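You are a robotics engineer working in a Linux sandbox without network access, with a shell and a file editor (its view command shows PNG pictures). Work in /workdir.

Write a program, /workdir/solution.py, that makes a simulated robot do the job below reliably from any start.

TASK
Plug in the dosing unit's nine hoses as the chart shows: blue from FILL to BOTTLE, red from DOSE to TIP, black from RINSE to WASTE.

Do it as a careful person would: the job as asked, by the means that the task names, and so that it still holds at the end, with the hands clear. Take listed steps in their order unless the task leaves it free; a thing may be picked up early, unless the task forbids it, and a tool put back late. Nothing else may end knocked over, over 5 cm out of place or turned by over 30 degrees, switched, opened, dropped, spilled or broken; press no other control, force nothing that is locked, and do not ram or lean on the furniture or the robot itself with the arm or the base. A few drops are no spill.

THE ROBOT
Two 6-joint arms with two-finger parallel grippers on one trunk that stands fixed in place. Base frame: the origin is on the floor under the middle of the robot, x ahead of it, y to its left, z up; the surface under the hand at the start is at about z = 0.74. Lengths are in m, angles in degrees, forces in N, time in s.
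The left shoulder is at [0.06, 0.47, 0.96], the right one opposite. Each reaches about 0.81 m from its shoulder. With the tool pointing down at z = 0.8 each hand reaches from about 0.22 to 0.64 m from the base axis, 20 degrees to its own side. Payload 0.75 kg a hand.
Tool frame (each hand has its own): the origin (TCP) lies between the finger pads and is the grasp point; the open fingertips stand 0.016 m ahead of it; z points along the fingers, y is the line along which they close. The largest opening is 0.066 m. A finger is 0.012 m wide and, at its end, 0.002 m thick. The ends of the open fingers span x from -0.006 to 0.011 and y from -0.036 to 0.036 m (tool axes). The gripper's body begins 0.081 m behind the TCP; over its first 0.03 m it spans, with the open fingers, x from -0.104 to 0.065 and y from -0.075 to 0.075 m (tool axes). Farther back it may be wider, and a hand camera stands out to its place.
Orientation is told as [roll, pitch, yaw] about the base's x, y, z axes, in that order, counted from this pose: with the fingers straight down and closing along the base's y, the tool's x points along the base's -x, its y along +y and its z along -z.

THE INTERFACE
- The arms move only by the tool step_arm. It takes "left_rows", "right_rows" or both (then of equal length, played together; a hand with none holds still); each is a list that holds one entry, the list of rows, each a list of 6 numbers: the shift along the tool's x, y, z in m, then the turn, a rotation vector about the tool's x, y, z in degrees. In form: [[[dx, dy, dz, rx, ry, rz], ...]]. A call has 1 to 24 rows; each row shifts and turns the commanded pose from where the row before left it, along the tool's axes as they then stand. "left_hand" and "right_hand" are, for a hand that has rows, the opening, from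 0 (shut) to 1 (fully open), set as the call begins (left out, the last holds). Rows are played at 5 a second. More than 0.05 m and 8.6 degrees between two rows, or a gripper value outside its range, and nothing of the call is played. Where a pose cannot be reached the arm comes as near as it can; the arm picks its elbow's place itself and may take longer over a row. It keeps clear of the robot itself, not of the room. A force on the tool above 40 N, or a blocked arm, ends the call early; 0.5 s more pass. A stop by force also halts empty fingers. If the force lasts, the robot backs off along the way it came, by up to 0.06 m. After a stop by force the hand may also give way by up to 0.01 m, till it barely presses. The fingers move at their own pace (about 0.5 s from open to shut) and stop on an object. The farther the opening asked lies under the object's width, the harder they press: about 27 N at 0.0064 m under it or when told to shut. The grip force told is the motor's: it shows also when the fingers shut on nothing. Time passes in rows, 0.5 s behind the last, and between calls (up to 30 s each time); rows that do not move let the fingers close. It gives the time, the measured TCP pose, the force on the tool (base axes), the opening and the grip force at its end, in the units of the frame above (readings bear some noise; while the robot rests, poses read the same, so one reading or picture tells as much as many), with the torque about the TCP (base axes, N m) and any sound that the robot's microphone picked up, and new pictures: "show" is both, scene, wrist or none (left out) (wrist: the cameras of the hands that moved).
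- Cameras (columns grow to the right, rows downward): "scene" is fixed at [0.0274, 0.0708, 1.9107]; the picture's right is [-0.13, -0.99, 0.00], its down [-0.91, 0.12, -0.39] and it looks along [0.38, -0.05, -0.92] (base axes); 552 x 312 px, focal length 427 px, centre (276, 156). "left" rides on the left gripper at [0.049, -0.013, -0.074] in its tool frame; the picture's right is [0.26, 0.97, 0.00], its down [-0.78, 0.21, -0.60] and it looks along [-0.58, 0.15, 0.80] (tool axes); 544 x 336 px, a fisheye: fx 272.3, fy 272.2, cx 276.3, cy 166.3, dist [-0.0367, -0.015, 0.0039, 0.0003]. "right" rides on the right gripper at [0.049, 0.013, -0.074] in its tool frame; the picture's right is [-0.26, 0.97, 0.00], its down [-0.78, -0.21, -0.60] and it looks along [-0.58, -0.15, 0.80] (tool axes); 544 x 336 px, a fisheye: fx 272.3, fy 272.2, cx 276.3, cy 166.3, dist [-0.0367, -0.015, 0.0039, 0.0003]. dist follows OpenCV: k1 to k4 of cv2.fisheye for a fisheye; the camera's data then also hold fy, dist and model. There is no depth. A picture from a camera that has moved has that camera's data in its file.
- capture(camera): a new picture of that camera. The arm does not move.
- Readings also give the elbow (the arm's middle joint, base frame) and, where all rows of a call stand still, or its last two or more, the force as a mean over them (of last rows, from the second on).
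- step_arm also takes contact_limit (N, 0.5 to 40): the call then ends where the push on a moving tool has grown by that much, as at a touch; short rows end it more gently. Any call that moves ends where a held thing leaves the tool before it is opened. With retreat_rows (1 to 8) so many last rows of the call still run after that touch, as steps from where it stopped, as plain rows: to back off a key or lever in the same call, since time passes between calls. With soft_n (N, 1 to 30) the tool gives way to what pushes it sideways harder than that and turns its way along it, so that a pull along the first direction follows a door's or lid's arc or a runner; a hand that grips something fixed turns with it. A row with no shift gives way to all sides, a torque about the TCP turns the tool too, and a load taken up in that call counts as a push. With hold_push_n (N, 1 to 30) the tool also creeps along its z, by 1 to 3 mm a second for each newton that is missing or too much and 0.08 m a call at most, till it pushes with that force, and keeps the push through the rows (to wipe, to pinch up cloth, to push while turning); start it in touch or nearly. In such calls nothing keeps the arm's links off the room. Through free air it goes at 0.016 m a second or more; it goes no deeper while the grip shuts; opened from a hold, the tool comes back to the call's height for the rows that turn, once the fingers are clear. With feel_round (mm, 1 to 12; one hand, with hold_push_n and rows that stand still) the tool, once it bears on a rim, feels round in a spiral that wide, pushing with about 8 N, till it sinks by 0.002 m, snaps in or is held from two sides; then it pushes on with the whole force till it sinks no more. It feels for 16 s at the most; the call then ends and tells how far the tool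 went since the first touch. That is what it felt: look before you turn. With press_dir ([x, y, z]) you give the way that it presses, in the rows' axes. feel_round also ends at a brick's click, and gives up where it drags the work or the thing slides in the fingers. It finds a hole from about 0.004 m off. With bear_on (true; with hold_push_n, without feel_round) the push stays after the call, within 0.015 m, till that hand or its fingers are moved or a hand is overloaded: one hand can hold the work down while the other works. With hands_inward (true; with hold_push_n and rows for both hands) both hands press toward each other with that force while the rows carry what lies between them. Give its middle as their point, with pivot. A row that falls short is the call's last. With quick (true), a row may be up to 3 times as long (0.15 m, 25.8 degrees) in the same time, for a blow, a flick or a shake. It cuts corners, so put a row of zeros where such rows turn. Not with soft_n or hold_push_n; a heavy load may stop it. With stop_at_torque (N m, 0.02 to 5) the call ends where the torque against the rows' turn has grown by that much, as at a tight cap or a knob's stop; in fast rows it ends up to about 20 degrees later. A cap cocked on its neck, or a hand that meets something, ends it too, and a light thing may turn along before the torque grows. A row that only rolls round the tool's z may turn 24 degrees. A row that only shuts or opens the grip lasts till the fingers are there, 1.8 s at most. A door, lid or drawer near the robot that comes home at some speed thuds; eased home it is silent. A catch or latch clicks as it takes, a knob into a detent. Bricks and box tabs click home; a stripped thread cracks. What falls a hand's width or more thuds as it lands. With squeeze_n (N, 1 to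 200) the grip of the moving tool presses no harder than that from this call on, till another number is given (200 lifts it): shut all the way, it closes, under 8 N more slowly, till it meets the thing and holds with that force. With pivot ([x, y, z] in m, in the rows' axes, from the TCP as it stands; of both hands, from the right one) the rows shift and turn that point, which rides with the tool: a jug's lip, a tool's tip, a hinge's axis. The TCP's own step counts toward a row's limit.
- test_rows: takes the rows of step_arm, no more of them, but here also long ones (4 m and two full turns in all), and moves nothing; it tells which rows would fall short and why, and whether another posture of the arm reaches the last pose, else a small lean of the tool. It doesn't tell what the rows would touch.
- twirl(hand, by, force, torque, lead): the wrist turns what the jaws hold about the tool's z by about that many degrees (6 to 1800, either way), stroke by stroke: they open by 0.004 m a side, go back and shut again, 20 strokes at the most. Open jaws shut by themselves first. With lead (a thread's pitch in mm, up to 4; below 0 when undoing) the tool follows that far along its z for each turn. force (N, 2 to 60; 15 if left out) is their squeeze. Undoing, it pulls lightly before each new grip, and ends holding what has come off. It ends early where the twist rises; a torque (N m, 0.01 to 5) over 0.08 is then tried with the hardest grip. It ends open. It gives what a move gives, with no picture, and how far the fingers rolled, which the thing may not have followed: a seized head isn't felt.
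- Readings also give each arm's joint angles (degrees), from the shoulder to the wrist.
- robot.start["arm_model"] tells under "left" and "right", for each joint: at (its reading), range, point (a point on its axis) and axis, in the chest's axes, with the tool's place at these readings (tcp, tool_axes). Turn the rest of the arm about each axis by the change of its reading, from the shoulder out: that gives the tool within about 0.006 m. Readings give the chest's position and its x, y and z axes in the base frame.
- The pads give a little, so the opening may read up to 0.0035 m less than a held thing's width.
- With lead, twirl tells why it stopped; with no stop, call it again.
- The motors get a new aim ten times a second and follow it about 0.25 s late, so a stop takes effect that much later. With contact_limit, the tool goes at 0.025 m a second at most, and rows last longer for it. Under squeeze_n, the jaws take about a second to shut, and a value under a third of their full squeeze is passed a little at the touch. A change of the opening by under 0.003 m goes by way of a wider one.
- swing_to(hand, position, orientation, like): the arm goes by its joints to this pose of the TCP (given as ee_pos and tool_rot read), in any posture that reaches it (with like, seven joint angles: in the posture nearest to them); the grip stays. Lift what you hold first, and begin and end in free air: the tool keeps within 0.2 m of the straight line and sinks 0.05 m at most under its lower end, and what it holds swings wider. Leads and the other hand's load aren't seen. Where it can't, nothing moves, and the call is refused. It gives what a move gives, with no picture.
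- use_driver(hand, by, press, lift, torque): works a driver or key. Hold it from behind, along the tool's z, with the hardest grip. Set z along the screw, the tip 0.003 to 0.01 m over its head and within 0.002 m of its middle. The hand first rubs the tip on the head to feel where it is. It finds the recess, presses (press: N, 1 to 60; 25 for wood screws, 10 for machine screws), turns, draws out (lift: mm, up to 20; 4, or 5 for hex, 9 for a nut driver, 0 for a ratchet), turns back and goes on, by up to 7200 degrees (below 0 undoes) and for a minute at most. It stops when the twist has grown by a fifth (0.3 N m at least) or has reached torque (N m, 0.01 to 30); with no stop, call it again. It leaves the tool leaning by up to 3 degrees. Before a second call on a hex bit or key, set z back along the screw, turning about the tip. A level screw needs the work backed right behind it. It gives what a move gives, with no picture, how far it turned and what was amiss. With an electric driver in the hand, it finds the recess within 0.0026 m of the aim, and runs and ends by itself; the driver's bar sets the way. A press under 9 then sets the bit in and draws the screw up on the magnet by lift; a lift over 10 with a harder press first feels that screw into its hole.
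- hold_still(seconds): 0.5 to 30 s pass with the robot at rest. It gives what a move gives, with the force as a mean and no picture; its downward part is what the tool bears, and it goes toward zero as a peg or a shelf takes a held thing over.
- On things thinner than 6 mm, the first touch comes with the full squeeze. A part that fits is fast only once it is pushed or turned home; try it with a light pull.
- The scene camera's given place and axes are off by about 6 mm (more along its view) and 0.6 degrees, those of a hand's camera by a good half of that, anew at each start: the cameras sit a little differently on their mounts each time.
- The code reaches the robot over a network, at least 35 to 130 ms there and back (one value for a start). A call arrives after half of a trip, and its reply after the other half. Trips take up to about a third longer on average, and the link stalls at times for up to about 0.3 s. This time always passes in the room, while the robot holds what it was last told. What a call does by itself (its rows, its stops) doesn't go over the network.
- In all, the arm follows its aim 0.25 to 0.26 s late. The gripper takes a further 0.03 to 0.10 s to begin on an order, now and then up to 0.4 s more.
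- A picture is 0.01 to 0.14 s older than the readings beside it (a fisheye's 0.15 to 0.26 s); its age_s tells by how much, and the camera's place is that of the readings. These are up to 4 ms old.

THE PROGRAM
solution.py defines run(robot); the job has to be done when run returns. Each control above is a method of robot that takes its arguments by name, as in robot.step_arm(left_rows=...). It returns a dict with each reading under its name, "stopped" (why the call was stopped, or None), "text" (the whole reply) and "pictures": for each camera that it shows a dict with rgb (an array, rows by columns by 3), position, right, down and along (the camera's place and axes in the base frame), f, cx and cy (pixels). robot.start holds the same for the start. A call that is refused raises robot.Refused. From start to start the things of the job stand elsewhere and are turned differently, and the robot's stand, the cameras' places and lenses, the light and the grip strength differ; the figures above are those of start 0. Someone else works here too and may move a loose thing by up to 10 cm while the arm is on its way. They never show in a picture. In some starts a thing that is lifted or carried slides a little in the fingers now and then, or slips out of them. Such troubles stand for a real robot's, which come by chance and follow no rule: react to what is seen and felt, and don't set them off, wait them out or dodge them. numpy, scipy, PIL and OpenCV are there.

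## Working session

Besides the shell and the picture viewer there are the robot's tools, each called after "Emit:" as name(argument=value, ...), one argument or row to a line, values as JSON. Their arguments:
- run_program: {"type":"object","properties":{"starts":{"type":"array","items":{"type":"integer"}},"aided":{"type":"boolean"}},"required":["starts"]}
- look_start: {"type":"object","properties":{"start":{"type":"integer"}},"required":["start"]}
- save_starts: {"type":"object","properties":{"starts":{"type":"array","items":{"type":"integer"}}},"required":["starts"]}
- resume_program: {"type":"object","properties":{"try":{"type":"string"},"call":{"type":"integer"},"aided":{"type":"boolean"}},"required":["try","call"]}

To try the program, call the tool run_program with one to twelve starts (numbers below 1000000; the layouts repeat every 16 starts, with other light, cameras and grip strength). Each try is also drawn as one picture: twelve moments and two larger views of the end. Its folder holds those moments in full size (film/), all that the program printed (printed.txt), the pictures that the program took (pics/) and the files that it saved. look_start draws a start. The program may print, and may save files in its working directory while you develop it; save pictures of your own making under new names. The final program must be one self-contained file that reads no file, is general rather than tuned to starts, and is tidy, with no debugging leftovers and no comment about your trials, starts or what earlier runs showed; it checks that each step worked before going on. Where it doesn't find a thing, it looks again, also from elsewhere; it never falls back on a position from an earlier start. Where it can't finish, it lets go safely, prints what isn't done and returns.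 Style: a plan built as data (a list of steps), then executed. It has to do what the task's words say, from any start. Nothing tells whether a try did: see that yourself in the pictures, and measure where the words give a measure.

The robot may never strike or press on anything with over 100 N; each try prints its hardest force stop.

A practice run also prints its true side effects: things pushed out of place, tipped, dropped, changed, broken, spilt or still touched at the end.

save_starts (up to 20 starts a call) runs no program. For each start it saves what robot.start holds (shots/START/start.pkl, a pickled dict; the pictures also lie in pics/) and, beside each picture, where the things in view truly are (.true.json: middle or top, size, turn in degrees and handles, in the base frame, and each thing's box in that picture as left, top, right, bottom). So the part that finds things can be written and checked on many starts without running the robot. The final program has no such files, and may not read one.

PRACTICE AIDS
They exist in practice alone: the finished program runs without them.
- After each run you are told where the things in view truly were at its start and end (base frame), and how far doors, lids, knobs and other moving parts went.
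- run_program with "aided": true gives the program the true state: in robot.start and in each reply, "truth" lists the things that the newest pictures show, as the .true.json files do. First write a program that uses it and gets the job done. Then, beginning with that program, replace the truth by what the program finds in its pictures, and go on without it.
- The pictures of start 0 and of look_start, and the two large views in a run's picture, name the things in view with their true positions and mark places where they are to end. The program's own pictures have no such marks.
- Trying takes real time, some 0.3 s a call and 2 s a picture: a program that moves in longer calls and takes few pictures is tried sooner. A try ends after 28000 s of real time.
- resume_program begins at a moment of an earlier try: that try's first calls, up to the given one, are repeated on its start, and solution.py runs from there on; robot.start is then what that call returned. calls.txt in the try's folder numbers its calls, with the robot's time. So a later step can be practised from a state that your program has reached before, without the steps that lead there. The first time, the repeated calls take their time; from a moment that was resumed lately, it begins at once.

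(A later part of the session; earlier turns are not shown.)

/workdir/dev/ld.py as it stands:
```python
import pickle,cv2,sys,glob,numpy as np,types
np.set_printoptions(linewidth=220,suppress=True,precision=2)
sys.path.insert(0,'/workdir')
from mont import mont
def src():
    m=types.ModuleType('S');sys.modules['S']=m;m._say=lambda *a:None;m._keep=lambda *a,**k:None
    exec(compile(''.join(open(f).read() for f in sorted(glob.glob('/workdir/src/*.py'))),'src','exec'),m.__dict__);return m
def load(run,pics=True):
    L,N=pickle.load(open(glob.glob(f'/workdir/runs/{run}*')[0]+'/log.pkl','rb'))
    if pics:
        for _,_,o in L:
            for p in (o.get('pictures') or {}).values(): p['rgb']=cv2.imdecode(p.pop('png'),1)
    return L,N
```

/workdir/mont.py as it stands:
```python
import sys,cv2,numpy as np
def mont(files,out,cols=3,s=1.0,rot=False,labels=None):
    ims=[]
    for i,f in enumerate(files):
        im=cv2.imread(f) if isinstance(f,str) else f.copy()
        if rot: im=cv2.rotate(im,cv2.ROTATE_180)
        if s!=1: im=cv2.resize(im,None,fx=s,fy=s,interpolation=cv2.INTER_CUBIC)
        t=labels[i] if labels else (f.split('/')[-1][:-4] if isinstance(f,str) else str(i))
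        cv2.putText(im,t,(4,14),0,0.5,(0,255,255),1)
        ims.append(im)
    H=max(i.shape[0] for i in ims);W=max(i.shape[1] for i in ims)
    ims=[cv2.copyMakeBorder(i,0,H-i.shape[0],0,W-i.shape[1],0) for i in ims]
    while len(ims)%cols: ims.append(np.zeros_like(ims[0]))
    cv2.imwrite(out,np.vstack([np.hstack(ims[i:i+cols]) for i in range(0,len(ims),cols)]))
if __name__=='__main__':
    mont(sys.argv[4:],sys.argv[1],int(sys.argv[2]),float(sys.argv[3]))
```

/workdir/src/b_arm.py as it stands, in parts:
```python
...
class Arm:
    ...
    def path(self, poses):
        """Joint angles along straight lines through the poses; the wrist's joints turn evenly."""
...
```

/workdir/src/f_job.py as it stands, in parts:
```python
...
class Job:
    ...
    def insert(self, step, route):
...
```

```bash
cd /workdir; for s in 1 3; do echo "--- $s"; grep -E "=====|TROUBLE|GAVE|wall|SLID|inspect|search|stopped" runs/015_start$s/dbg.txt | cut -c1-190; done
```

```text
--- 1
[26 87.4] ===== blue hose into ALKALI BOTTLE left
[59 144.7] ===== blue hose into ALKALI FILL left
[88 196.0] ===== red hose into ALKALI TIP right
[118 244.6] ===== black hose into ALKALI WASTE right
[125 259.7]   held [-5.08 -0.09 11.18] off [ 2.09 -0.09  1.18  4.28 -2.9  -0.31] scores 0.6 0.68 SLID 13.2
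[148 295.2] ===== red hose into ALKALI DOSE right
[176 342.1] ===== black hose into ALKALI RINSE right
[206 389.1] ===== blue hose into HARDNESS BOTTLE right
[242 447.8] ===== red hose into HARDNESS TIP right
[274 502.8] ===== black hose into HARDNESS WASTE right
[305 552.3] ===== blue hose into HARDNESS FILL right
[335 601.1] ===== red hose into HARDNESS DOSE right
[362 645.7] ===== black hose into HARDNESS RINSE right
[364 653.0] search
[368 669.6] search
[370 676.9] search
[374 691.8] TROUBLE the right arm stopped: stopped in row 12 (right hand): the arm was blocked (upper arm on something outside); the commanded pose is now the measured one
[380 698.6] TROUBLE the right arm stopped: stopped in row 4 (right hand): the arm was blocked (upper arm on something outside); the commanded pose is now the measured one
[389 709.9] TROUBLE the right arm stopped: stopped in row 4 (right hand): the arm was blocked (upper arm on something outside); the commanded pose is now the measured one
[397 720.4] TROUBLE the right arm stopped: stopped in row 3 (right hand): the arm was blocked (upper arm on something outside); the commanded pose is now the measured one
[403 728.8] ===== red hose into ACID TIP left
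[437 783.9] ===== blue hose into ACID BOTTLE left
[445 797.8]   held [-1.14  0.21 15.12] off [ 2.83  0.21 -1.43 10.53 -1.78  0.41] scores 0.71 0.75 SLID 13.0
[470 834.1] ===== black hose into ACID WASTE left
[486 881.7]   held [ 0.74  0.07 13.49] off [ 1.19  0.08 -1.21  5.59 -7.62  0.51] scores 0.53 0.72 SLID 13.0
[505 902.3] ===== black hose into ACID RINSE left
[514 922.7]   held [ 4.13  0.31 12.34] off [-3.03  0.31 -1.58 -3.22 21.96  0.94] scores 0.43 0.52 SLID 11.4
[541 958.8]   held [ 6.37  0.13 18.34] off [ 2.5  -0.09 -6.75 -0.11 25.66  0.08] scores 0.5 0.59 SLID 11.4
[542 961.9]   held [ 0.81  0.46 23.64] off [ 7.11  0.26  2.88  4.5  -6.7   0.31] scores 0.38 0.64 SLID 11.4
[556 980.1]   held [ 2.4   0.93 22.26] off [-3.01  0.28 -1.12  1.3   9.49 -0.08] scores 0.49 0.64 SLID 11.4
[557 982.6]   held [ 1.45  0.67 17.39] off [ -3.95  -0.23   3.    -4.4  -19.74  -0.88] scores 0.52 0.6 SLID 11.4
[594 1020.9] TROUBLE the plug would not go in
[609 1054.9]   held [-0.14  0.04  9.85] off [-0.3   0.04  2.15  5.46 10.8  -0.48] scores 0.54 0.67 SLID 13.2
[611 1061.0]   held [ 3.21  0.22 15.13] off [-0.33  0.07 -6.34 -1.19 24.15  0.25] scores 0.37 0.51 SLID 13.2
[616 1067.1]   held [-0.42  0.43 23.35] off [ 8.8   0.2  -1.79 -3.29  3.19  0.16] scores 0.5 0.69 SLID 13.2
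[617 1070.2]   held [-5.89  0.51 30.65] off [ 9.09  0.07  0.75  3.86  2.5  -0.04] scores 0.48 0.68 SLID 13.2
[619 1074.0]   held [-0.77  0.95 23.62] off [-8.64  0.46 -0.97  8.31 -0.39 -0.05] scores 0.57 0.71 SLID 13.0
[626 1084.1]   held [-3.28  0.93 27.42] off [ 4.99 -0.2   1.44  5.68 -1.29  0.01] scores 0.64 0.74 SLID 13.0
[656 1120.8]   held [-6.89  0.85 34.2 ] off [ 8.22  0.02 -0.29  7.34  2.79 -0.31] scores 0.51 0.69 SLID 13.0
[657 1123.7] TROUBLE the plug would not go in
[671 1156.1]   held [ 0.44 -0.05  7.73] off [-0.75 -0.05  3.45  0.53 19.88  0.1 ] scores 0.4 0.58 SLID 13.2
[672 1160.7]   held [ 1.4   0.16 13.88] off [ 3.22  0.2  -5.32 -0.18 18.35  0.14] scores 0.38 0.56 SLID 13.2
[673 1163.6]   held [-1.32  0.64 21.58] off [ 7.99  0.44 -1.71 -2.34  1.77 -0.03] scores 0.58 0.73 SLID 13.2
[714 1207.3]   held [-2.45  1.89 28.7 ] off [ 6.05  0.33 -1.51 -0.96  0.44  0.11] scores 0.53 0.68 SLID 13.2
[740 1237.2] TROUBLE the plug would not go in
[746 1248.7] search
[750 1263.6] search
[752 1271.3] search
[756 1285.7] TROUBLE no black plug lies where it can be taken
[760 1290.6] ===== red hose into ACID DOSE left
[768 1309.0]   held [ 0.88 -0.07 10.02] off [-1.34 -0.07  1.71 -5.54  0.96  0.15] scores 0.85 0.92 SLID 11.9
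[824 1372.5] ===== blue hose into ACID FILL left
[864 1431.1] GAVE UP the left hand finds no free way
[865 1435.3] wall 2584.85 cpu 53.97
--- 3
[26 87.5] ===== blue hose into ALKALI BOTTLE left
[38 119.4]   held [ 1.23 -0.05 11.21] off [-0.25 -0.09  0.15  3.47 -1.19  0.11] scores 0.81 0.91 SLID 12.6
[58 140.2] ===== blue hose into ALKALI FILL left
[85 187.2] ===== red hose into ALKALI TIP right
[116 237.1] ===== black hose into ALKALI WASTE right
[149 287.8] ===== red hose into ALKALI DOSE right
[156 307.5]   held [ 0.85  0.16 10.5 ] off [-0.3   0.16  1.18 10.59  0.62 -0.35] scores 0.75 0.8 SLID 13.0
[178 334.3] ===== black hose into ALKALI RINSE right
[210 383.9] ===== blue hose into HARDNESS BOTTLE right
[243 439.6] ===== red hose into HARDNESS TIP right
[277 492.5] ===== black hose into HARDNESS WASTE right
[284 505.4] TROUBLE the right arm stopped: stopped in row 1 (right hand): the force on the tool passed its limit at 40 N (the readings are from after the stop); the commanded pose is now the
[324 579.9] ===== blue hose into HARDNESS FILL right
[325 584.9] search
[329 600.6] search
[331 608.0] search
[341 635.4] TROUBLE the right arm stopped: stopped in row 1 (right hand): the force on the tool passed its limit at 40 N (the readings are from after the stop); the commanded pose is now the
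[353 660.2] TROUBLE the right arm stopped: stopped in row 1 (right hand): the force on the tool passed its limit at 40 N (the readings are from after the stop); the commanded pose is now the
[389 716.1] ===== red hose into HARDNESS DOSE right
[417 760.2] ===== black hose into HARDNESS RINSE right
[427 782.2]   held [ 0.92 -0.03  8.71] off [-1.04 -0.03  2.85 -2.36 -3.03 -0.06] scores 0.39 0.47 SLID 11.5
[427 782.2] TROUBLE the plug has shifted in the fingers
[434 797.8] search
[438 810.0] search
[449 833.6] TROUBLE the right arm stopped: stopped in row 1 (right hand): the force on the tool passed its limit at 40 N (the readings are from after the stop); the commanded pose is now the
[455 846.3] search
[459 858.4] search
[468 879.2] TROUBLE the right arm stopped: stopped in row 1 (right hand): the force on the tool passed its limit at 40 N (the readings are from after the stop); the commanded pose is now the
[474 891.4] search
[478 903.5] search
[510 958.4] ===== red hose into ACID TIP left
[543 1010.1] ===== blue hose into ACID BOTTLE left
[572 1059.2] ===== black hose into ACID WASTE left
[581 1078.8]   held [-3.91  0.03 13.43] off [ 5.17  0.03  0.22  0.46 -0.28  0.28] scores 0.43 0.51 SLID 13.0
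[603 1112.2] ===== black hose into ACID RINSE left
[605 1122.0] search
[609 1137.6] search
[619 1161.3]   held [-1.71 -0.04 15.02] off [ 2.34 -0.04 -2.22  2.25 -3.83 -0.02] scores 0.52 0.59 SLID 11.5
[666 1215.6] ===== red hose into ACID DOSE left
[745 1309.2] TROUBLE the plug would not go in
[753 1329.8] search
[787 1387.6] ===== blue hose into ACID FILL left
[796 1407.6]   held [-0.53 -0.02 11.21] off [-0.39 -0.02  1.08 -1.07 -0.23 -0.11] scores 0.9 0.94 SLID 12.2
[797 1412.4]   held [ 0.13 -0.04 11.4 ] off [-0.56 -0.02 -0.4  -2.33 -5.88 -0.36] scores 0.88 0.98 SLID 12.2
[902 1512.3] TROUBLE the plug would not go in
[909 1530.8] search
[913 1544.5] search
[939 1592.1]   held [-1.14  0.06 13.74] off [  0.23   0.07  -1.17   0.61 -10.98  -0.17] scores 0.74 0.87 SLID 11.5
[971 1627.0] GAVE UP the left hand finds no free way
[972 1631.1] wall 2706.03 cpu 69.58
```

View /workdir/runs/015_start3/film.png

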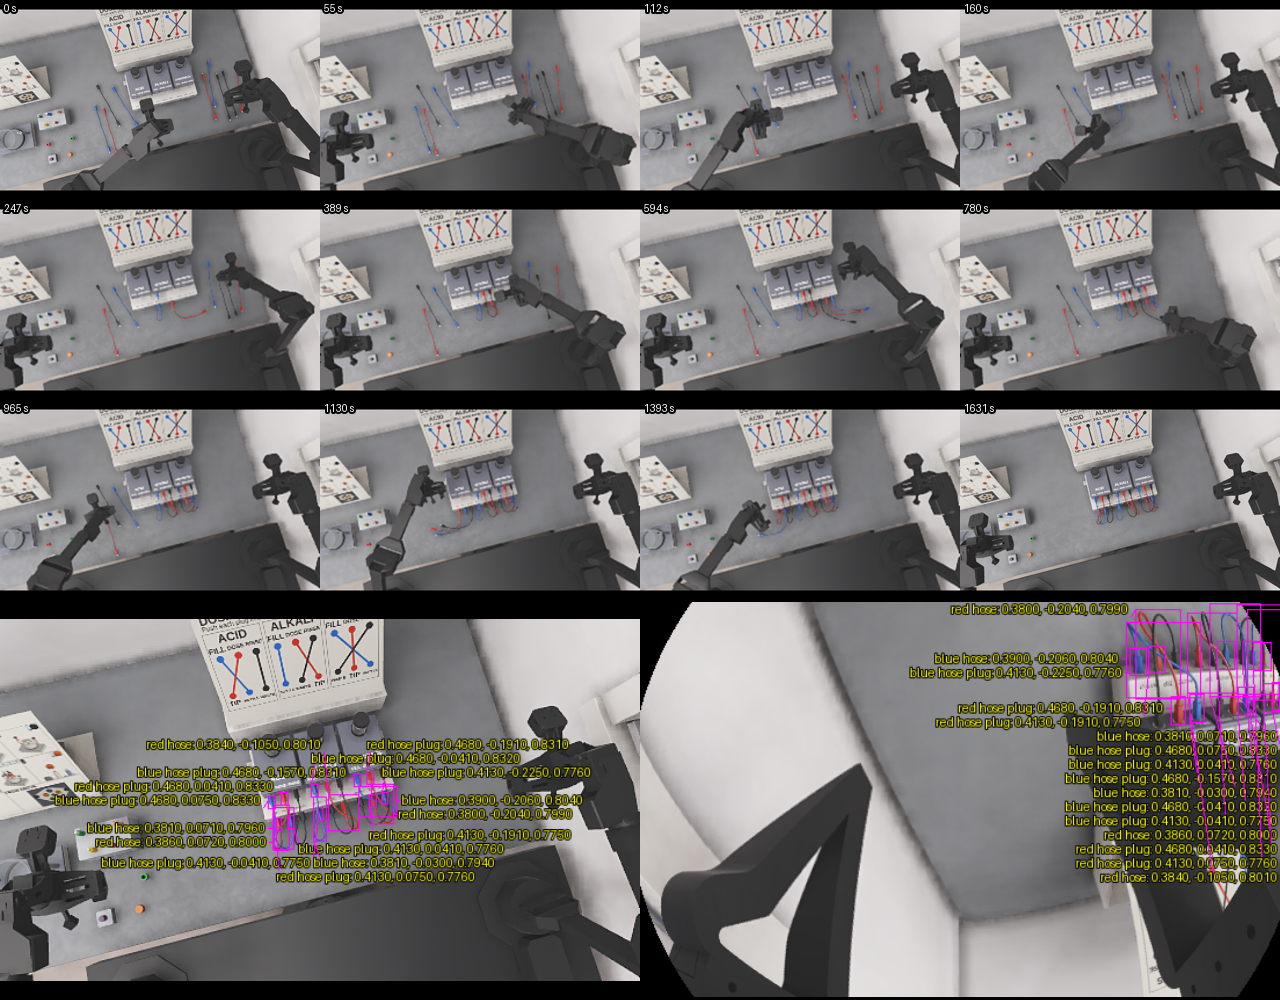

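```bash
cd /workdir; f=runs/015_start3/dbg.txt; sed -n '/^\[277 /,/^\[296 /p;/^\[324 /,/^\[366 /p;/^\[417 /,/^\[492 /p' $f | grep -v -E "steer|push " | cut -c1-150; grep -h "  down" runs/015_start*/dbg.txt | awk '{print $4}' | sort -n | tr '\n' ' '
```

```text
[277 492.5]   seated ['heard: snap', 'heard: snap']
[277 492.5] ===== black hose into HARDNESS WASTE right
[277 492.5] hover [  74.73 -332.78  -28.  ] -0.56 cost 0.26 gap 32.0
[279 499.9]   relocate [ 0.3  -0.68 -0.  ] [-1.22  1.29  0.42] 0.7
[281 502.8]     touch -3.29 [ 2.2 -0.1  3.3]
[282 503.7]     touch -2.11 [-1.6  0.3  7.6]
[283 504.5]     touch -0.21 [-5.9  0.1 16.9]
[283 504.5]   down -0.65 [0.02 0.14 0.  ] [-5.9  0.1 16.9]
[284 505.4] TROUBLE the right arm stopped: stopped in row 1 (right hand): the force on the tool passed its limit at 40 N (the readings are from after 
[290 515.6] hover [-164.56 -328.55  -28.  ] 178.51 cost 0.62 gap 32.0
[292 524.8] hover [  74.54 -335.01  -28.  ] -3.34 cost 1.12 gap 32.0
[295 538.2]   relocate [-0.22  0.06 -0.  ] [-0.76  1.49  0.17] 0.73
[297 540.0]     touch -2.81 [-3.2 -1.   4.9]
[298 540.9]     touch -2.3 [-5.6 -0.1  5.1]
[299 541.7]     touch -0.11 [-8.7  0.2 13.2]
[299 541.7]   down -0.72 [0.6 0.9 0. ] [-8.7  0.2 13.2]
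[301 545.5]   held [ 0.67 -0.07 11.88] off [ 2.43 -0.07  0.18 -5.71 -0.94 -0.21] scores 0.63 0.64  13.0
[301 545.5] landing 0.68 52.0 [-149.06 -256.15  -28.  ]
[304 558.4]   align 50 [ 0.74 -0.17 -0.27]
[304 558.4]   held [ 0.89 -0.09 11.73] off [-0.26 -0.02  0.07 -5.35 -0.71 -0.  ] scores 0.52 0.53  13.0
[305 560.9]   align 63 [ 0.77 -0.31 -0.39]
[305 560.9]   held [ 0.82 -0.05 11.72] off [ 0.06  0.04  0.03 -5.19 -0.31  0.07] scores 0.43 0.49  13.0
[324 579.9]   seated ['heard: snap', 'heard: snap']
[324 579.9]   seated ['heard: snap', 'heard: snap']
[324 579.9] ===== blue hose into HARDNESS FILL right
[324 579.9] ===== blue hose into HARDNESS FILL right
[325 584.9] search
[325 584.9] search
[329 600.6] search
[329 600.6] search
[331 608.0] search
[331 608.0] search
[335 622.9] hover [-114.84 -330.61  -28.  ] -94.08 cost 0.19 gap 32.0
[335 622.9] hover [-114.84 -330.61  -28.  ] -94.08 cost 0.19 gap 32.0
[337 631.7]   relocate [ 0.29 -0.    0.  ] [-0.77 -0.35 -0.22] 0.85
[337 631.7]   relocate [ 0.29 -0.    0.  ] [-0.77 -0.35 -0.22] 0.85
[339 633.6]     touch -3.32 [-0.5  0.4  6.8]
[339 633.6]     touch -3.32 [-0.5  0.4  6.8]
[340 634.4]     touch -0.21 [-4.1 -0.2 21.3]
[340 634.4]     touch -0.21 [-4.1 -0.2 21.3]
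[340 634.4]   down 0.03 [ 1.3  -0.14  0.  ] [-4.1 -0.2 21.3]
[340 634.4]   down 0.03 [ 1.3  -0.14  0.  ] [-4.1 -0.2 21.3]
[341 635.4] TROUBLE the right arm stopped: stopped in row 1 (right hand): the force on the tool passed its limit at 40 N (the readings are from after 
[341 635.4] TROUBLE the right arm stopped: stopped in row 1 (right hand): the force on the tool passed its limit at 40 N (the readings are from after 
[347 647.7] hover [-113.77 -330.06  -27.97] -94.25 cost 1.07 gap 32.0
[347 647.7] hover [-113.77 -330.06  -27.97] -94.25 cost 1.07 gap 32.0
[349 656.7]   relocate [ 0.25 -0.29  0.  ] [-0.92 -0.48 -0.31] 0.82
[349 656.7]   relocate [ 0.25 -0.29  0.  ] [-0.92 -0.48 -0.31] 0.82
[351 658.5]     touch -2.21 [0.2 2.  4.5]
[351 658.5]     touch -2.21 [0.2 2.  4.5]
[352 659.4]     touch -0.1 [-3.6  0.6 15.9]
[352 659.4]     touch -0.1 [-3.6  0.6 15.9]
[352 659.4]   down 0.12 [ 0.8  -0.09  0.  ] [-3.6  0.6 15.9]
[352 659.4]   down 0.12 [ 0.8  -0.09  0.  ] [-3.6  0.6 15.9]
[353 660.2] TROUBLE the right arm stopped: stopped in row 1 (right hand): the force on the tool passed its limit at 40 N (the readings are from after 
[353 660.2] TROUBLE the right arm stopped: stopped in row 1 (right hand): the force on the tool passed its limit at 40 N (the readings are from after 
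[359 672.3] hover [-117.58 -330.11  -28.  ] -92.68 cost 2.04 gap 32.0
[359 672.3] hover [-117.58 -330.11  -28.  ] -92.68 cost 2.04 gap 32.0
[361 681.0]   relocate [ 0.19 -0.27  0.  ] [-1.78 -0.23 -0.12] 0.82
[361 681.0]   relocate [ 0.19 -0.27  0.  ] [-1.78 -0.23 -0.12] 0.82
[363 683.9]     touch -3.52 [0.8 1.5 3.8]
[363 683.9]     touch -3.52 [0.8 1.5 3.8]
[364 684.7]     touch -0.11 [-2.1  0.7 15.2]
[364 684.7]     touch -0.11 [-2.1  0.7 15.2]
[364 684.7]   down 0.08 [0.47 0.21 0.  ] [-2.1  0.7 15.2]
[364 684.7]   down 0.08 [0.47 0.21 0.  ] [-2.1  0.7 15.2]
[366 688.5]   held [ 0.42  0.2  11.79] off [-0.16  0.2  -0.01 -0.33  1.06 -0.31] scores 0.79 0.8  13.0
[366 688.5]   held [ 0.42  0.2  11.79] off [-0.16  0.2  -0.01 -0.33  1.06 -0.31] scores 0.79 0.8  13.0
[368 695.9]   align 25 [ 1.33 -0.4  -0.89]
[368 695.9]   held [ 0.3   0.19 11.92] off [ 0.16 -0.01 -0.08  0.06 -0.29 -0.34] scores 0.76 0.77  13.0
[369 697.4]   align 26 [ 3.25 -0.75 -1.73]
[369 697.4]   held [ 0.24  0.15 11.99] off [ 0.08 -0.04 -0.05  0.   -0.19 -0.21] scores 0.74 0.75  13.0
[389 716.1]   seated ['heard: snap', 'heard: snap']
[389 716.1] ===== red hose into HARDNESS DOSE right
[390 721.4] hover [-160.36 -268.56  -28.  ] -106.73 cost 1.42 gap 22.0
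[392 728.2]   relocate [-0.28  0.07  0.  ] [ 3.89 -0.51  0.53] 0.67
[394 730.1]     touch -2.53 [-1.4  1.8 11.2]
[394 730.1]   down 0.23 [ 1.94 -0.59  0.  ] [-1.4  1.8 11.2]
[396 734.0]   held [ 1.44  0.08 11.5 ] off [ 0.41  0.08  0.04  4.94  0.74 -0.18] scores 0.83 0.83  13.0
[397 739.5]   align 23 [ 0.76 -0.23 -0.5 ]
[397 739.5]   held [ 1.51  0.14 11.52] off [-0.06  0.06 -0.04  5.12 -0.58 -0.27] scores 0.72 0.72  13.0
[398 742.0]   align 23 [ 2.2  -0.65 -1.12]
[398 742.0]   held [ 1.56  0.14 11.39] off [-0.1   0.    0.1   5.08  0.25 -0.13] scores 0.73 0.74  13.0
[417 760.2]   seated ['heard: snap', 'heard: snap']
[417 760.2]   seated ['heard: snap', 'heard: snap']
[417 760.2] ===== black hose into HARDNESS RINSE right
[417 760.2] ===== black hose into HARDNESS RINSE right
[419 767.5] hover [-166.2  -233.13  -28.  ] -112.23 cost 0.31 gap 32.0
[419 767.5] hover [-166.2  -233.13  -28.  ] -112.23 cost 0.31 gap 32.0
[421 774.8]   relocate [ 0.5  -1.59 -0.  ] [8.9  0.21 6.58] 0.59
[421 774.8]   relocate [ 0.5  -1.59 -0.  ] [8.9  0.21 6.58] 0.59
[424 777.5]     touch -3.21 [-0.2 -0.4  6.4]
[424 777.5]     touch -3.21 [-0.2 -0.4  6.4]
[425 778.4]     touch -0.01 [-0.5 -1.1 15.2]
[425 778.4]     touch -0.01 [-0.5 -1.1 15.2]
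[425 778.4]   down 0.23 [ 1.82 -0.9   0.  ] [-0.5 -1.1 15.2]
[425 778.4]   down 0.23 [ 1.82 -0.9   0.  ] [-0.5 -1.1 15.2]
[427 782.2]   held [ 0.92 -0.03  8.71] off [-1.04 -0.03  2.85 -2.36 -3.03 -0.06] scores 0.39 0.47 SLID 11.5
[427 782.2]   held [ 0.92 -0.03  8.71] off [-1.04 -0.03  2.85 -2.36 -3.03 -0.06] scores 0.39 0.47 SLID 11.5
[427 782.2] TROUBLE the plug has shifted in the fingers
[427 782.2] TROUBLE the plug has shifted in the fingers
[434 797.8] search
[434 797.8] search
[438 810.0] search
[438 810.0] search
[440 817.4] hover [-169.35 -228.01  -28.  ] -108.82 cost 1.21 gap 32.0
[440 817.4] hover [-169.35 -228.01  -28.  ] -108.82 cost 1.21 gap 32.0
[443 828.2]   relocate [-0.22 -0.24 -0.  ] [3.04 0.21 0.12] 0.5
[443 828.2]   relocate [-0.22 -0.24 -0.  ] [3.04 0.21 0.12] 0.5
[447 831.8]     touch -2.81 [-2.4 -2.7  4.4]
[447 831.8]     touch -2.81 [-2.4 -2.7  4.4]
[448 832.6]     touch -0.1 [-3.9 -3.5 16.4]
[448 832.6]     touch -0.1 [-3.9 -3.5 16.4]
[448 832.6]   down 0.09 [-0.89  0.16  0.  ] [-3.9 -3.5 16.4]
[448 832.6]   down 0.09 [-0.89  0.16  0.  ] [-3.9 -3.5 16.4]
[449 833.6] TROUBLE the right arm stopped: stopped in row 1 (right hand): the force on the tool passed its limit at 40 N (the readings are from after 
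[449 833.6] TROUBLE the right arm stopped: stopped in row 1 (right hand): the force on the tool passed its limit at 40 N (the readings are from after 
[455 846.3] search
[455 846.3] search
[459 858.4] search
[459 858.4] search
[461 865.7] hover [-171.26 -226.64  -28.  ] -108.69 cost 2.17 gap 32.0
[461 865.7] hover [-171.26 -226.64  -28.  ] -108.69 cost 2.17 gap 32.0
[463 874.7]   relocate [ 0.65 -0.41 -0.  ] [12.61 -0.47  0.22] 0.53
[463 874.7]   relocate [ 0.65 -0.41 -0.  ] [12.61 -0.47  0.22] 0.53
[466 877.4]     touch -3.21 [1.1 2.4 4.8]
[466 877.4]     touch -3.21 [1.1 2.4 4.8]
[467 878.2]     touch 0.0 [ 1.1 -0.6 17.7]
[467 878.2]     touch 0.0 [ 1.1 -0.6 17.7]
[467 878.2]   down 0.07 [ 0.59 -0.95  0.  ] [ 1.1 -0.6 17.7]
[467 878.2]   down 0.07 [ 0.59 -0.95  0.  ] [ 1.1 -0.6 17.7]
[468 879.2] TROUBLE the right arm stopped: stopped in row 1 (right hand): the force on the tool passed its limit at 40 N (the readings are from after 
[468 879.2] TROUBLE the right arm stopped: stopped in row 1 (right hand): the force on the tool passed its limit at 40 N (the readings are from after 
[474 891.4] search
[474 891.4] search
[478 903.5] search
[478 903.5] search
[480 911.0] hover [-174.22 -225.57  -28.  ] -110.14 cost 3.2 gap 32.0
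[480 911.0] hover [-174.22 -225.57  -28.  ] -110.14 cost 3.2 gap 32.0
[483 921.9]   relocate [ 0.44 -0.49 -0.  ] [10.57 -0.34  0.2 ] 0.61
[483 921.9]   relocate [ 0.44 -0.49 -0.  ] [10.57 -0.34  0.2 ] 0.61
[486 924.6]     touch -2.51 [-3.1 -4.3  3.5]
[486 924.6]     touch -2.51 [-3.1 -4.3  3.5]
[487 925.4]     touch -0.4 [-5.5 -4.  17.3]
[487 925.4]     touch -0.4 [-5.5 -4.  17.3]
[487 925.4]   down -0.05 [-1.16  0.57  0.  ] [-5.5 -4.  17.3]
[487 925.4]   down -0.05 [-1.16  0.57  0.  ] [-5.5 -4.  17.3]
[489 929.3]   held [-1.61  0.   13.05] off [-0.11  0.    0.03 10.44  0.58 -0.05] scores 0.5 0.53  13.0
[489 929.3]   held [-1.61  0.   13.05] off [-0.11  0.    0.03 10.44  0.58 -0.05] scores 0.5 0.53  13.0
[491 936.6]   align 26 [ 1.84 -0.27 -0.76]
[491 936.6]   align 26 [ 1.84 -0.27 -0.76]
[491 936.6]   held [-1.46  0.01 13.1 ] off [-0.12  0.   -0.1   9.67  0.53 -0.04] scores 0.45 0.5  13.0
[491 936.6]   held [-1.46  0.01 13.1 ] off [-0.12  0.   -0.1   9.67  0.53 -0.04] scores 0.45 0.5  13.0
[492 938.1]   align 25 [ 2.56 -0.59 -0.85]
[492 938.1]   align 25 [ 2.56 -0.59 -0.85]
[492 938.1]   held [-1.57  0.02 13.29] off [ 0.17  0.01 -0.14 10.55  0.16 -0.01] scores 0.39 0.43  13.0
[509 954.9]   seated ['heard: snap', 'heard: snap']
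[510 958.4] ===== red hose into ACID TIP left
[510 958.4] hover [ 43.24 339.42 -28.  ] 4.88 cost 0.06 gap 32.0
[512 965.3]   relocate [0.46 0.11 0.  ] [ 1.23 -0.19 -0.05] 0.9
[517 969.8]     touch -2.0 [-4.4  2.6  4.8]
[518 970.7]     touch -0.1 [-11.    5.2  11.4]
[518 970.7]   down 0.85 [2.29 0.48 0.  ] [-11.    5.2  11.4]
[520 974.5]   held [ 1.32  0.09 11.46] off [ 1.03  0.09  0.43 -1.08 -1.56  0.24] scores 0.81 0.84  13.0
[520 974.5] landing 0.06 92.0 [ -6.33 341.05 -28.  ]
[524 991.3]   align 64 [1.27 0.69 0.21]
[524 991.3]   held [ 1.64  0.05 11.  ] off [-0.45 -0.04  0.33 -1.67  0.15  0.06] scores 0.86 0.86  13.0
[525 992.8]   align 57 [ 1.54  0.57 -0.11]
[525 992.8]   held [ 1.84  0.01 10.67] off [-0.3  -0.04  0.25 -1.5   0.12  0.02] scores 0.85 0.86  13.0
[543 1010.1]   seated ['heard: snap', 'heard: snap']
[543 1010.1] ===== blue hose into ACID BOTTLE left
[543 1010.1] hover [149.49 260.13 -28.  ] 20.38 cost 0.62 gap 32.0
[545 1016.9]   relocate [0.54 0.09 0.  ] [ 0.65  0.18 -0.08] 0.86
[547 1019.8]     touch -4.09 [ 1.3 -0.6  3.1]
[548 1020.6]     touch -0.9 [-0.9 -1.   6.3]
[548 1020.6]   down 0.85 [ 1.25 -1.18  0.  ] [-0.9 -1.   6.3]
[550 1024.5]   held [ 0.86 -0.02 11.59] off [ 1.72 -0.02  0.08  0.43 -0.65  0.16] scores 0.8 0.8  13.0
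[550 1024.5] landing 0.37 72.0 [-77.32 313.97 -28.  ]
[554 1040.4]   align 82 [1.01 0.65 0.11]
[554 1040.4]   held [ 1.12 -0.07 11.45] off [-0.29 -0.06  0.04  0.02 -0.13  0.06] scores 0.82 0.82  13.0
[555 1041.9]   align 74 [ 1.34  0.51 -0.12]
[555 1041.9]   held [ 1.33 -0.08 11.2 ] off [-0.28 -0.    0.16  0.28 -0.02  0.02] scores 0.82 0.83  13.0
[572 1059.2]   seated ['heard: snap', 'heard: snap']
[572 1059.2] ===== black hose into ACID WASTE left
[572 1059.2] hover [-46.4  276.82 -28.  ] -162.54 cost 0.19 gap 32.0
[575 1071.4]   relocate [ 5.87 -0.53  0.  ] [ 0.31 -0.18  5.85] 0.61
[578 1074.1]     touch -1.8 [-3.3  2.5  6.1]
[579 1074.9]     touch -0.1 [-4.2  2.8 11.4]
[579 1074.9]   down 0.64 [ 1.16 -2.32  0.  ] [-4.2  2.8 11.4]
[581 1078.8]   held [-3.91  0.03 13.43] off [ 5.17  0.03  0.22  0.46 -0.28  0.28] scores 0.43 0.51 SLID 13.0
[581 1078.8] landing 1.81 88.0 [-19.8  276.78 -28.  ]
[585 1093.5]   align 87 [ 1.57  0.48 -0.25]
[585 1093.5]   held [-3.82 -0.01 13.56] off [-0.04 -0.04 -0.15  0.73  0.73  0.02] scores 0.59 0.61  13.0
[586 1095.0]   align 76 [ 1.73  0.66 -0.5 ]
[586 1095.0]   held [-3.87 -0.06 13.69] off [ 0.09 -0.04 -0.1   0.23  0.07 -0.01] scores 0.52 0.54  13.0
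[603 1112.2]   seated ['heard: snap', 'heard: snap']
[603 1112.2] ===== black hose into ACID RINSE left
[604 1117.5] hover [-67.87 252.23 -28.  ] 57.78 cost 0.09 gap 32.0
[605 1122.0] search
[609 1137.6] search
[611 1145.2] hover [-72.46 243.2  -28.  ] 71.2 cost 0.51 gap 32.0
[613 1153.9]   relocate [-0.17 -3.99 -0.  ] [-1.    0.68 -2.43] 0.53
[617 1157.5]     touch -0.89 [-1.1  2.4  4.2]
[617 1157.5]   down 2.73 [-0.14 -1.34  1.23] [-1.1  2.4  4.2]
[619 1161.3]   held [-1.71 -0.04 15.02] off [ 2.34 -0.04 -2.22  2.25 -3.83 -0.02] scores 0.52 0.59 SLID 11.5
[620 1165.8]   align 24 [ 2.19 -0.23 -1.22]
[620 1165.8]   held [-1.52 -0.01 14.83] off [-0.23  0.03  0.13  2.25 -0.36 -0.06] scores 0.74 0.74  11.5
[621 1168.3]   align 32 [ 2.   -0.16 -0.94]
[621 1168.3]   held [-1.66 -0.05 14.76] off [ 0.12 -0.04  0.11  2.18 -0.38 -0.06] scores 0.72 0.76  11.5
[634 1181.4]   align 28 [ 2.05 -0.04 -0.75]
[634 1181.4]   held [-1.59  0.08 14.66] off [-0.09  0.13  0.08  0.22 -1.59  0.3 ] scores 0.73 0.77  11.5
[635 1183.9]   align 31 [ 2.31 -0.24 -0.83]
[635 1183.9]   held [-1.55  0.06 14.56] off [-0.06 -0.02  0.08  0.61 -0.23  0.13] scores 0.72 0.73  11.5
[647 1195.9]   align 25 [ 2.41 -0.33 -0.98]
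[647 1195.9]   held [-1.41  0.08 14.49] off [-0.15  0.03  0.04  0.57  0.71  0.19] scores 0.75 0.75  11.5
[648 1197.4]   align 26 [ 2.65 -0.14 -1.23]
[648 1197.4]   held [-1.75  0.07 14.45] off [ 0.32 -0.01  0.12  0.97 -1.32  0.03] scores 0.68 0.71  11.5
[666 1215.6]   seated ['heard: snap', 'heard: snap']
[666 1215.6] ===== red hose into ACID DOSE left
[667 1220.2] hover [-68.06 314.06 -28.  ] 60.97 cost 0.08 gap 32.0
[669 1227.6]   relocate [ 0.74  0.16 -0.  ] [-7.34  0.08  0.2 ] 0.73
[671 1229.5]     touch -3.59 [ 0.7 -1.9  2.4]
[672 1230.4]     touch -0.3 [-1.6  1.1 10.8]
[672 1230.4]   down 0.26 [ 0.61 -0.01  0.  ] [-1.6  1.1 10.8]
[674 1234.2]   held [ 0.34 -0.02 11.5 ] off [-0.12 -0.02  0.44  0.86 -0.4  -0.04] scores 0.85 0.89  11.5
[675 1238.9]   align 29 [ 1.97 -0.14 -0.59]
[675 1238.9]   held [ 0.57 -0.02 11.14] off [-0.35 -0.    0.25  1.   -0.06  0.09] scores 0.81 0.81  11.5
[676 1240.4]   align 24 [ 3.3   0.1  -1.42]
[676 1240.4]   held [ 0.76 -0.03 10.8 ] off [-0.29 -0.01  0.25  1.16  0.27  0.11] scores 0.81 0.81  11.5
[688 1252.5]   align 28 [ 2.54  0.14 -0.82]
[688 1252.5]   held [ 0.94 -0.05 10.55] off [-0.25 -0.01  0.18  1.01  0.05  0.02] scores 0.8 0.8  11.5
[689 1255.0]   align 28 [ 2.75  0.23 -0.88]
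[689 1255.0]   held [ 1.05 -0.08 10.35] off [-0.18 -0.03  0.15  0.91  0.04 -0.02] scores 0.82 0.83  11.5
[701 1267.1]   align 32 [ 1.8  0.  -0.6]
[701 1267.1]   held [ 1.14 -0.05 10.2 ] off [-0.14  0.03  0.11  1.68  0.19  0.05] scores 0.8 0.81  11.5
[702 1268.6]   align 17 [ 4.22 -0.22 -1.86]
[702 1268.6]   held [ 1.24 -0.08 10.07] off [-0.13 -0.03  0.09  1.34  0.08  0.01] scores 0.8 0.81  11.5
[732 1295.7]   align 32 [ 2.06 -0.07 -0.79]
[732 1295.7]   held [ 1.29 -0.08  9.97] off [-0.09  0.    0.08  1.37 -0.01  0.03] scores 0.79 0.8  11.5
[733 1297.2]   align 29 [ 1.77 -0.   -0.22]
[733 1297.2]   held [ 1.36 -0.09  9.89] off [-0.09 -0.01  0.05  1.26 -0.02  0.05] scores 0.79 0.8  11.5
[745 1309.2] TROUBLE the plug would not go in
[747 1312.7] landing 1.03 60.0 [-121.18  337.37  -28.  ]
[753 1329.8] search
[757 1343.6] hover [-112.59  311.33  -28.  ] 91.33 cost 0.13 gap 32.0
[759 1351.8]   relocate [ 2.51 -0.53 -0.  ] [0.67 0.33 0.32] 0.74
[761 1354.7]     touch -2.99 [-0.2 -1.4  4.6]
[762 1355.5]     touch 0.0 [-3.3  2.9 13.3]
[762 1355.5]   down -0.03 [0.26 0.59 0.  ] [-3.3  2.9 13.3]
[764 1359.4]   held [ 0.43  0.01 12.36] off [ 0.02  0.01 -0.14  0.02  3.66 -0.11] scores 0.81 0.85  11.5
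[765 1364.5]   align 24 [ 1.71  0.15 -0.3 ]
[765 1364.5]   held [ 0.87  0.   12.04] off [-0.54 -0.01  0.12  0.12  1.08 -0.01] scores 0.76 0.76  11.5
[766 1367.0]   align 27 [ 1.67 -0.16 -0.48]
[766 1367.0]   held [ 1.01  0.03 11.77] off [-0.24  0.02  0.18  0.48  0.24  0.02] scores 0.72 0.72  11.5
[787 1387.6]   seated ['heard: snap', 'heard: snap']
[787 1387.6] ===== blue hose into ACID FILL left
[788 1392.8] hover [-112.45  273.02  -28.  ] 77.51 cost 0.06 gap 32.0
[790 1400.2]   relocate [0.43 0.26 0.  ] [-8.7   0.07  0.05] 0.9
[793 1403.0]     touch -3.89 [-0.1 -0.6  5.1]
[794 1403.8]     touch -0.1 [-2.8  2.5 13.3]
[794 1403.8]   down -0.18 [-0.61 -0.41  0.  ] [-2.8  2.5 13.3]
[796 1407.6]   held [-0.53 -0.02 11.21] off [-0.39 -0.02  1.08 -1.07 -0.23 -0.11] scores 0.9 0.94 SLID 12.2
[797 1412.4]   align 31 [ 2.41  0.06 -0.68]
[797 1412.4]   held [ 0.13 -0.04 11.4 ] off [-0.56 -0.02 -0.4  -2.33 -5.88 -0.36] scores 0.88 0.98 SLID 12.2
[798 1414.9]   align 32 [ 2.46 -0.18 -1.02]
[798 1414.9]   held [ 0.41  0.18 10.91] off [-0.39  0.23  0.41  0.14  0.06 -0.17] scores 0.85 0.86  12.2
[828 1441.8]   align 32 [ 1.75 -0.18 -0.36]
[828 1441.8]   held [ 0.57  0.06 10.79] off [-0.18 -0.12  0.08 -1.95  0.44 -0.12] scores 0.86 0.86  12.2
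[829 1444.3]   align 27 [ 2.71  0.19 -0.93]
[829 1444.3]   held [ 0.65  0.04 10.6 ] off [-0.13 -0.02  0.16 -2.17 -0.17 -0.06] scores 0.83 0.88  12.2
[859 1471.2]   align 32 [ 2.71  0.23 -0.89]
[859 1471.2]   held [ 0.13  0.14 10.61] off [0.5  0.1  0.12 1.15 1.54 0.11] scores 0.74 0.76  11.5
[860 1472.7]   align 28 [ 2.92  0.26 -1.19]
[860 1472.7]   held [ 0.21  0.16 10.56] off [-0.08  0.02  0.02  1.06 -1.34 -0.03] scores 0.73 0.77  11.5
[890 1499.5]   align 28 [ 2.71  0.09 -0.97]
[890 1499.5]   held [ 0.28  0.12 10.55] off [-0.07 -0.04 -0.    1.1  -0.07  0.06] scores 0.75 0.77  11.5
[891 1501.0]   align 29 [ 1.67 -0.22 -0.17]
[891 1501.0]   held [ 0.29  0.15 10.51] off [-0.02  0.03  0.03  1.27  0.52  0.04] scores 0.72 0.73  11.5
[902 1512.3] TROUBLE the plug would not go in
[904 1515.8] landing 0.14 72.0 [-77.32 313.97 -28.  ]
[909 1530.8] search
[913 1544.5] search
[915 1552.1] hover [-77.15 287.43 -28.  ] 76.08 cost 0.06 gap 32.0
[918 1563.0]   relocate [ 0.26 -0.25  0.  ] [ 0.31  0.37 -0.11] 0.97
[920 1565.9]     touch -2.49 [-3.3  3.7  3.3]
[921 1566.7]     touch -0.7 [-7.8  7.1 11.3]
[921 1566.7]   down 0.18 [ 0.09 -1.48  0.  ] [-7.8  7.1 11.3]
[923 1571.0]   held [-1.21 -0.01 12.46] off [ 0.38 -0.01  0.14  1.55  0.15  0.07] scores 0.82 0.83  13.0
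[924 1575.7]   align 26 [ 1.65 -0.08 -0.34]
[924 1575.7]   held [-1.17 -0.04 12.45] off [-0.04 -0.03 -0.01  3.28 -1.37  0.18] scores 0.72 0.76  12.2
[925 1578.2]   align 28 [ 3.06  0.16 -0.97]
[925 1578.2]   held [-1.3  -0.02 12.57] off [ 0.16  0.02 -0.07  3.42 -0.14  0.11] scores 0.73 0.75  12.2
[939 1592.1]   align 27 [ 2.36  0.2  -0.54]
[939 1592.1]   held [-1.14  0.06 13.74] off [  0.23   0.07  -1.17   0.61 -10.98  -0.17] scores 0.74 0.87 SLID 11.5
[940 1594.8]   align 26 [ 2.69 -0.12 -1.36]
[940 1594.8]   held [-0.99  0.02 13.61] off [-0.17 -0.03  0.12  0.17  0.89 -0.18] scores 0.75 0.81  11.5
[952 1606.9]   align 32 [ 1.76 -0.11 -0.73]
[952 1606.9]   held [-0.97  0.04 13.48] off [-0.04  0.02  0.12  0.54  0.16 -0.06] scores 0.78 0.83  11.5
[953 1609.4]   align 32 [ 2.46 -0.01 -1.12]
[953 1609.4]   held [-1.46  0.01 13.31] off [ 0.45 -0.02  0.24  0.63  4.97  0.09] scores 0.76 0.81  11.5
[971 1627.0]   seated ['heard: snap', 'heard: snap']
[971 1627.0] GAVE UP the left hand finds no free way
[972 1631.1] wall 2706.03 cpu 69.58
-0.89 -0.8 -0.72 -0.71 -0.65 -0.55 -0.41 -0.34 -0.29 -0.26 -0.19 -0.19 -0.18 -0.18 -0.16 -0.07 -0.06 -0.05 -0.03 -0.01 0.03 0.07 0.08 0.09 0.1 0.12 0.12 0.12 0.13 0.18 0.21 0.23 0.23 0.24 0.26 0.27 0.28 0.42 0.44 0.64 0.85 0.85 0.87 2.58 2.73 
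```

```bash
cd /workdir; python3 - <<'E'
import sys;sys.path.insert(0,'dev')
from ld import *
L,N=load('015_start3',False)
for c in (283,284,285,340,341,352,353,448,449):
    n,k,o=L[c];print(c,n,{a:(b if 'rows' not in a else len(b[0])) for a,b in k.items()},o['right_ee_pos'],o['right_tool_rot'],o['right_ft_force'],o['right_ft_torque'],o['right_finger_gap'],o['right_finger_force'],o['right_joint angles'])
print(L[284][2]['text'])
E
```

```text
283 step_arm {'right_rows': 1} [0.4977, -0.4071, 0.7565] [-1.6, -19.0, 2.0] [-5.9, 0.1, 16.9] [-0.3, 0.4, -0.18] 0.0317 0.0 [10.1, 30.4, 0.0, 113.8, -13.8, 17.8, 20.8]
284 step_arm {'right_rows': 3, 'right_hand': 0.0} [0.4986, -0.4071, 0.7567] [-1.7, -19.2, 2.4] [1.8, 1.0, 1.3] [-0.11, 0.17, 0.0] 0.0234 0.0 [10.0, 30.4, 0.0, 113.8, -14.0, 17.4, 20.6]
285 step_arm {'right_rows': 2} [0.5, -0.4084, 0.7584] [-1.7, -19.6, 2.3] [4.6, 1.2, -4.7] [-0.06, 0.23, -0.09] 0.0234 0.1 [9.8, 30.2, 0.0, 113.8, -14.2, 17.2, 20.7]
340 step_arm {'right_rows': 1} [0.3151, -0.4058, 0.7604] [-1.5, -21.8, -91.6] [-4.1, -0.2, 21.3] [0.07, 0.26, -0.13] 0.0317 0.1 [27.8, 21.8, 0.0, 132.5, -27.8, 41.5, 143.2]
341 step_arm {'right_rows': 3, 'right_hand': 0.0} [0.3136, -0.4052, 0.7603] [-1.5, -21.8, -91.2] [-1.2, 0.3, -2.5] [0.11, -0.14, 0.02] 0.0144 2.7 [28.1, 21.7, 0.0, 132.8, -28.0, 41.4, 143.2]
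352 step_arm {'right_rows': 1} [0.3143, -0.4051, 0.7604] [-1.2, -21.2, -90.7] [-3.6, 0.6, 15.9] [-0.02, 0.41, -0.16] 0.032 1.2 [27.9, 21.4, 0.0, 133.3, -28.3, 40.5, 142.9]
353 step_arm {'right_rows': 3, 'right_hand': 0.0} [0.3123, -0.4048, 0.7602] [-1.5, -21.4, -90.4] [1.1, 1.3, 1.9] [0.18, -0.09, 0.07] 0.0133 23.2 [28.1, 21.4, 0.0, 133.4, -28.1, 40.8, 142.8]
448 step_arm {'right_rows': 1} [0.2628, -0.3026, 0.7606] [-0.5, -21.4, -106.0] [-3.9, -3.5, 16.4] [0.02, 0.37, -0.12] 0.0317 0.2 [46.6, 24.6, 0.0, 125.9, -12.2, 49.5, 162.1]
449 step_arm {'right_rows': 3, 'right_hand': 0.0} [0.2598, -0.3008, 0.7607] [-0.7, -21.7, -105.3] [-0.9, -0.7, -1.4] [0.13, -0.08, -0.03] 0.0245 3.8 [47.2, 24.7, 0.0, 126.0, -12.0, 49.7, 162.1]
time: 505.4
left_ee_pos: [0.337, 0.4356, 1.0952]
left_tool_rot: [-1.1, -2.4, -1.3]
left_ft_force: [0.4, -0.3, -0.6]
left_mean force: [0.04, -0.13, 0.01]
left_ft_torque: [0.02, 0.0, 0.0]
left_finger_gap: 0.0659
left_finger_force: 0.1
left_joint angles: [6.4, -16.5, 0.0, 100.7, 0.9, 93.3, 5.2]
left_elbow: [0.0321, 0.4731, 1.2651]
right_ee_pos: [0.4986, -0.4071, 0.7567]
right_tool_rot: [-1.7, -19.2, 2.4]
right_ft_force: [1.8, 1.0, 1.3]
right_mean force: [-6.54, -0.15, 16.09]
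right_ft_torque: [-0.11, 0.17, 0.0]
right_finger_gap: 0.0234
right_finger_force: 0.0
right_joint angles: [10.0, 30.4, 0.0, 113.8, -14.0, 17.4, 20.6]
right_elbow: [0.26, -0.4352, 1.189]
right joints allow a turn about the tool's z of: [150.0, -190.0]
chest position: [0.0, -0.0001, 0.96]
chest axes: [[1.0, 0.0, 0.0], [0.0, 1.0, 0.0], [0.0, 0.0, 1.0]]
stops so far: 1, the hardest at 40 N
stopped in row 1 (right hand): the force on the tool passed its limit at 40 N (the readings are from after the stop); the commanded pose is now the measured one
```

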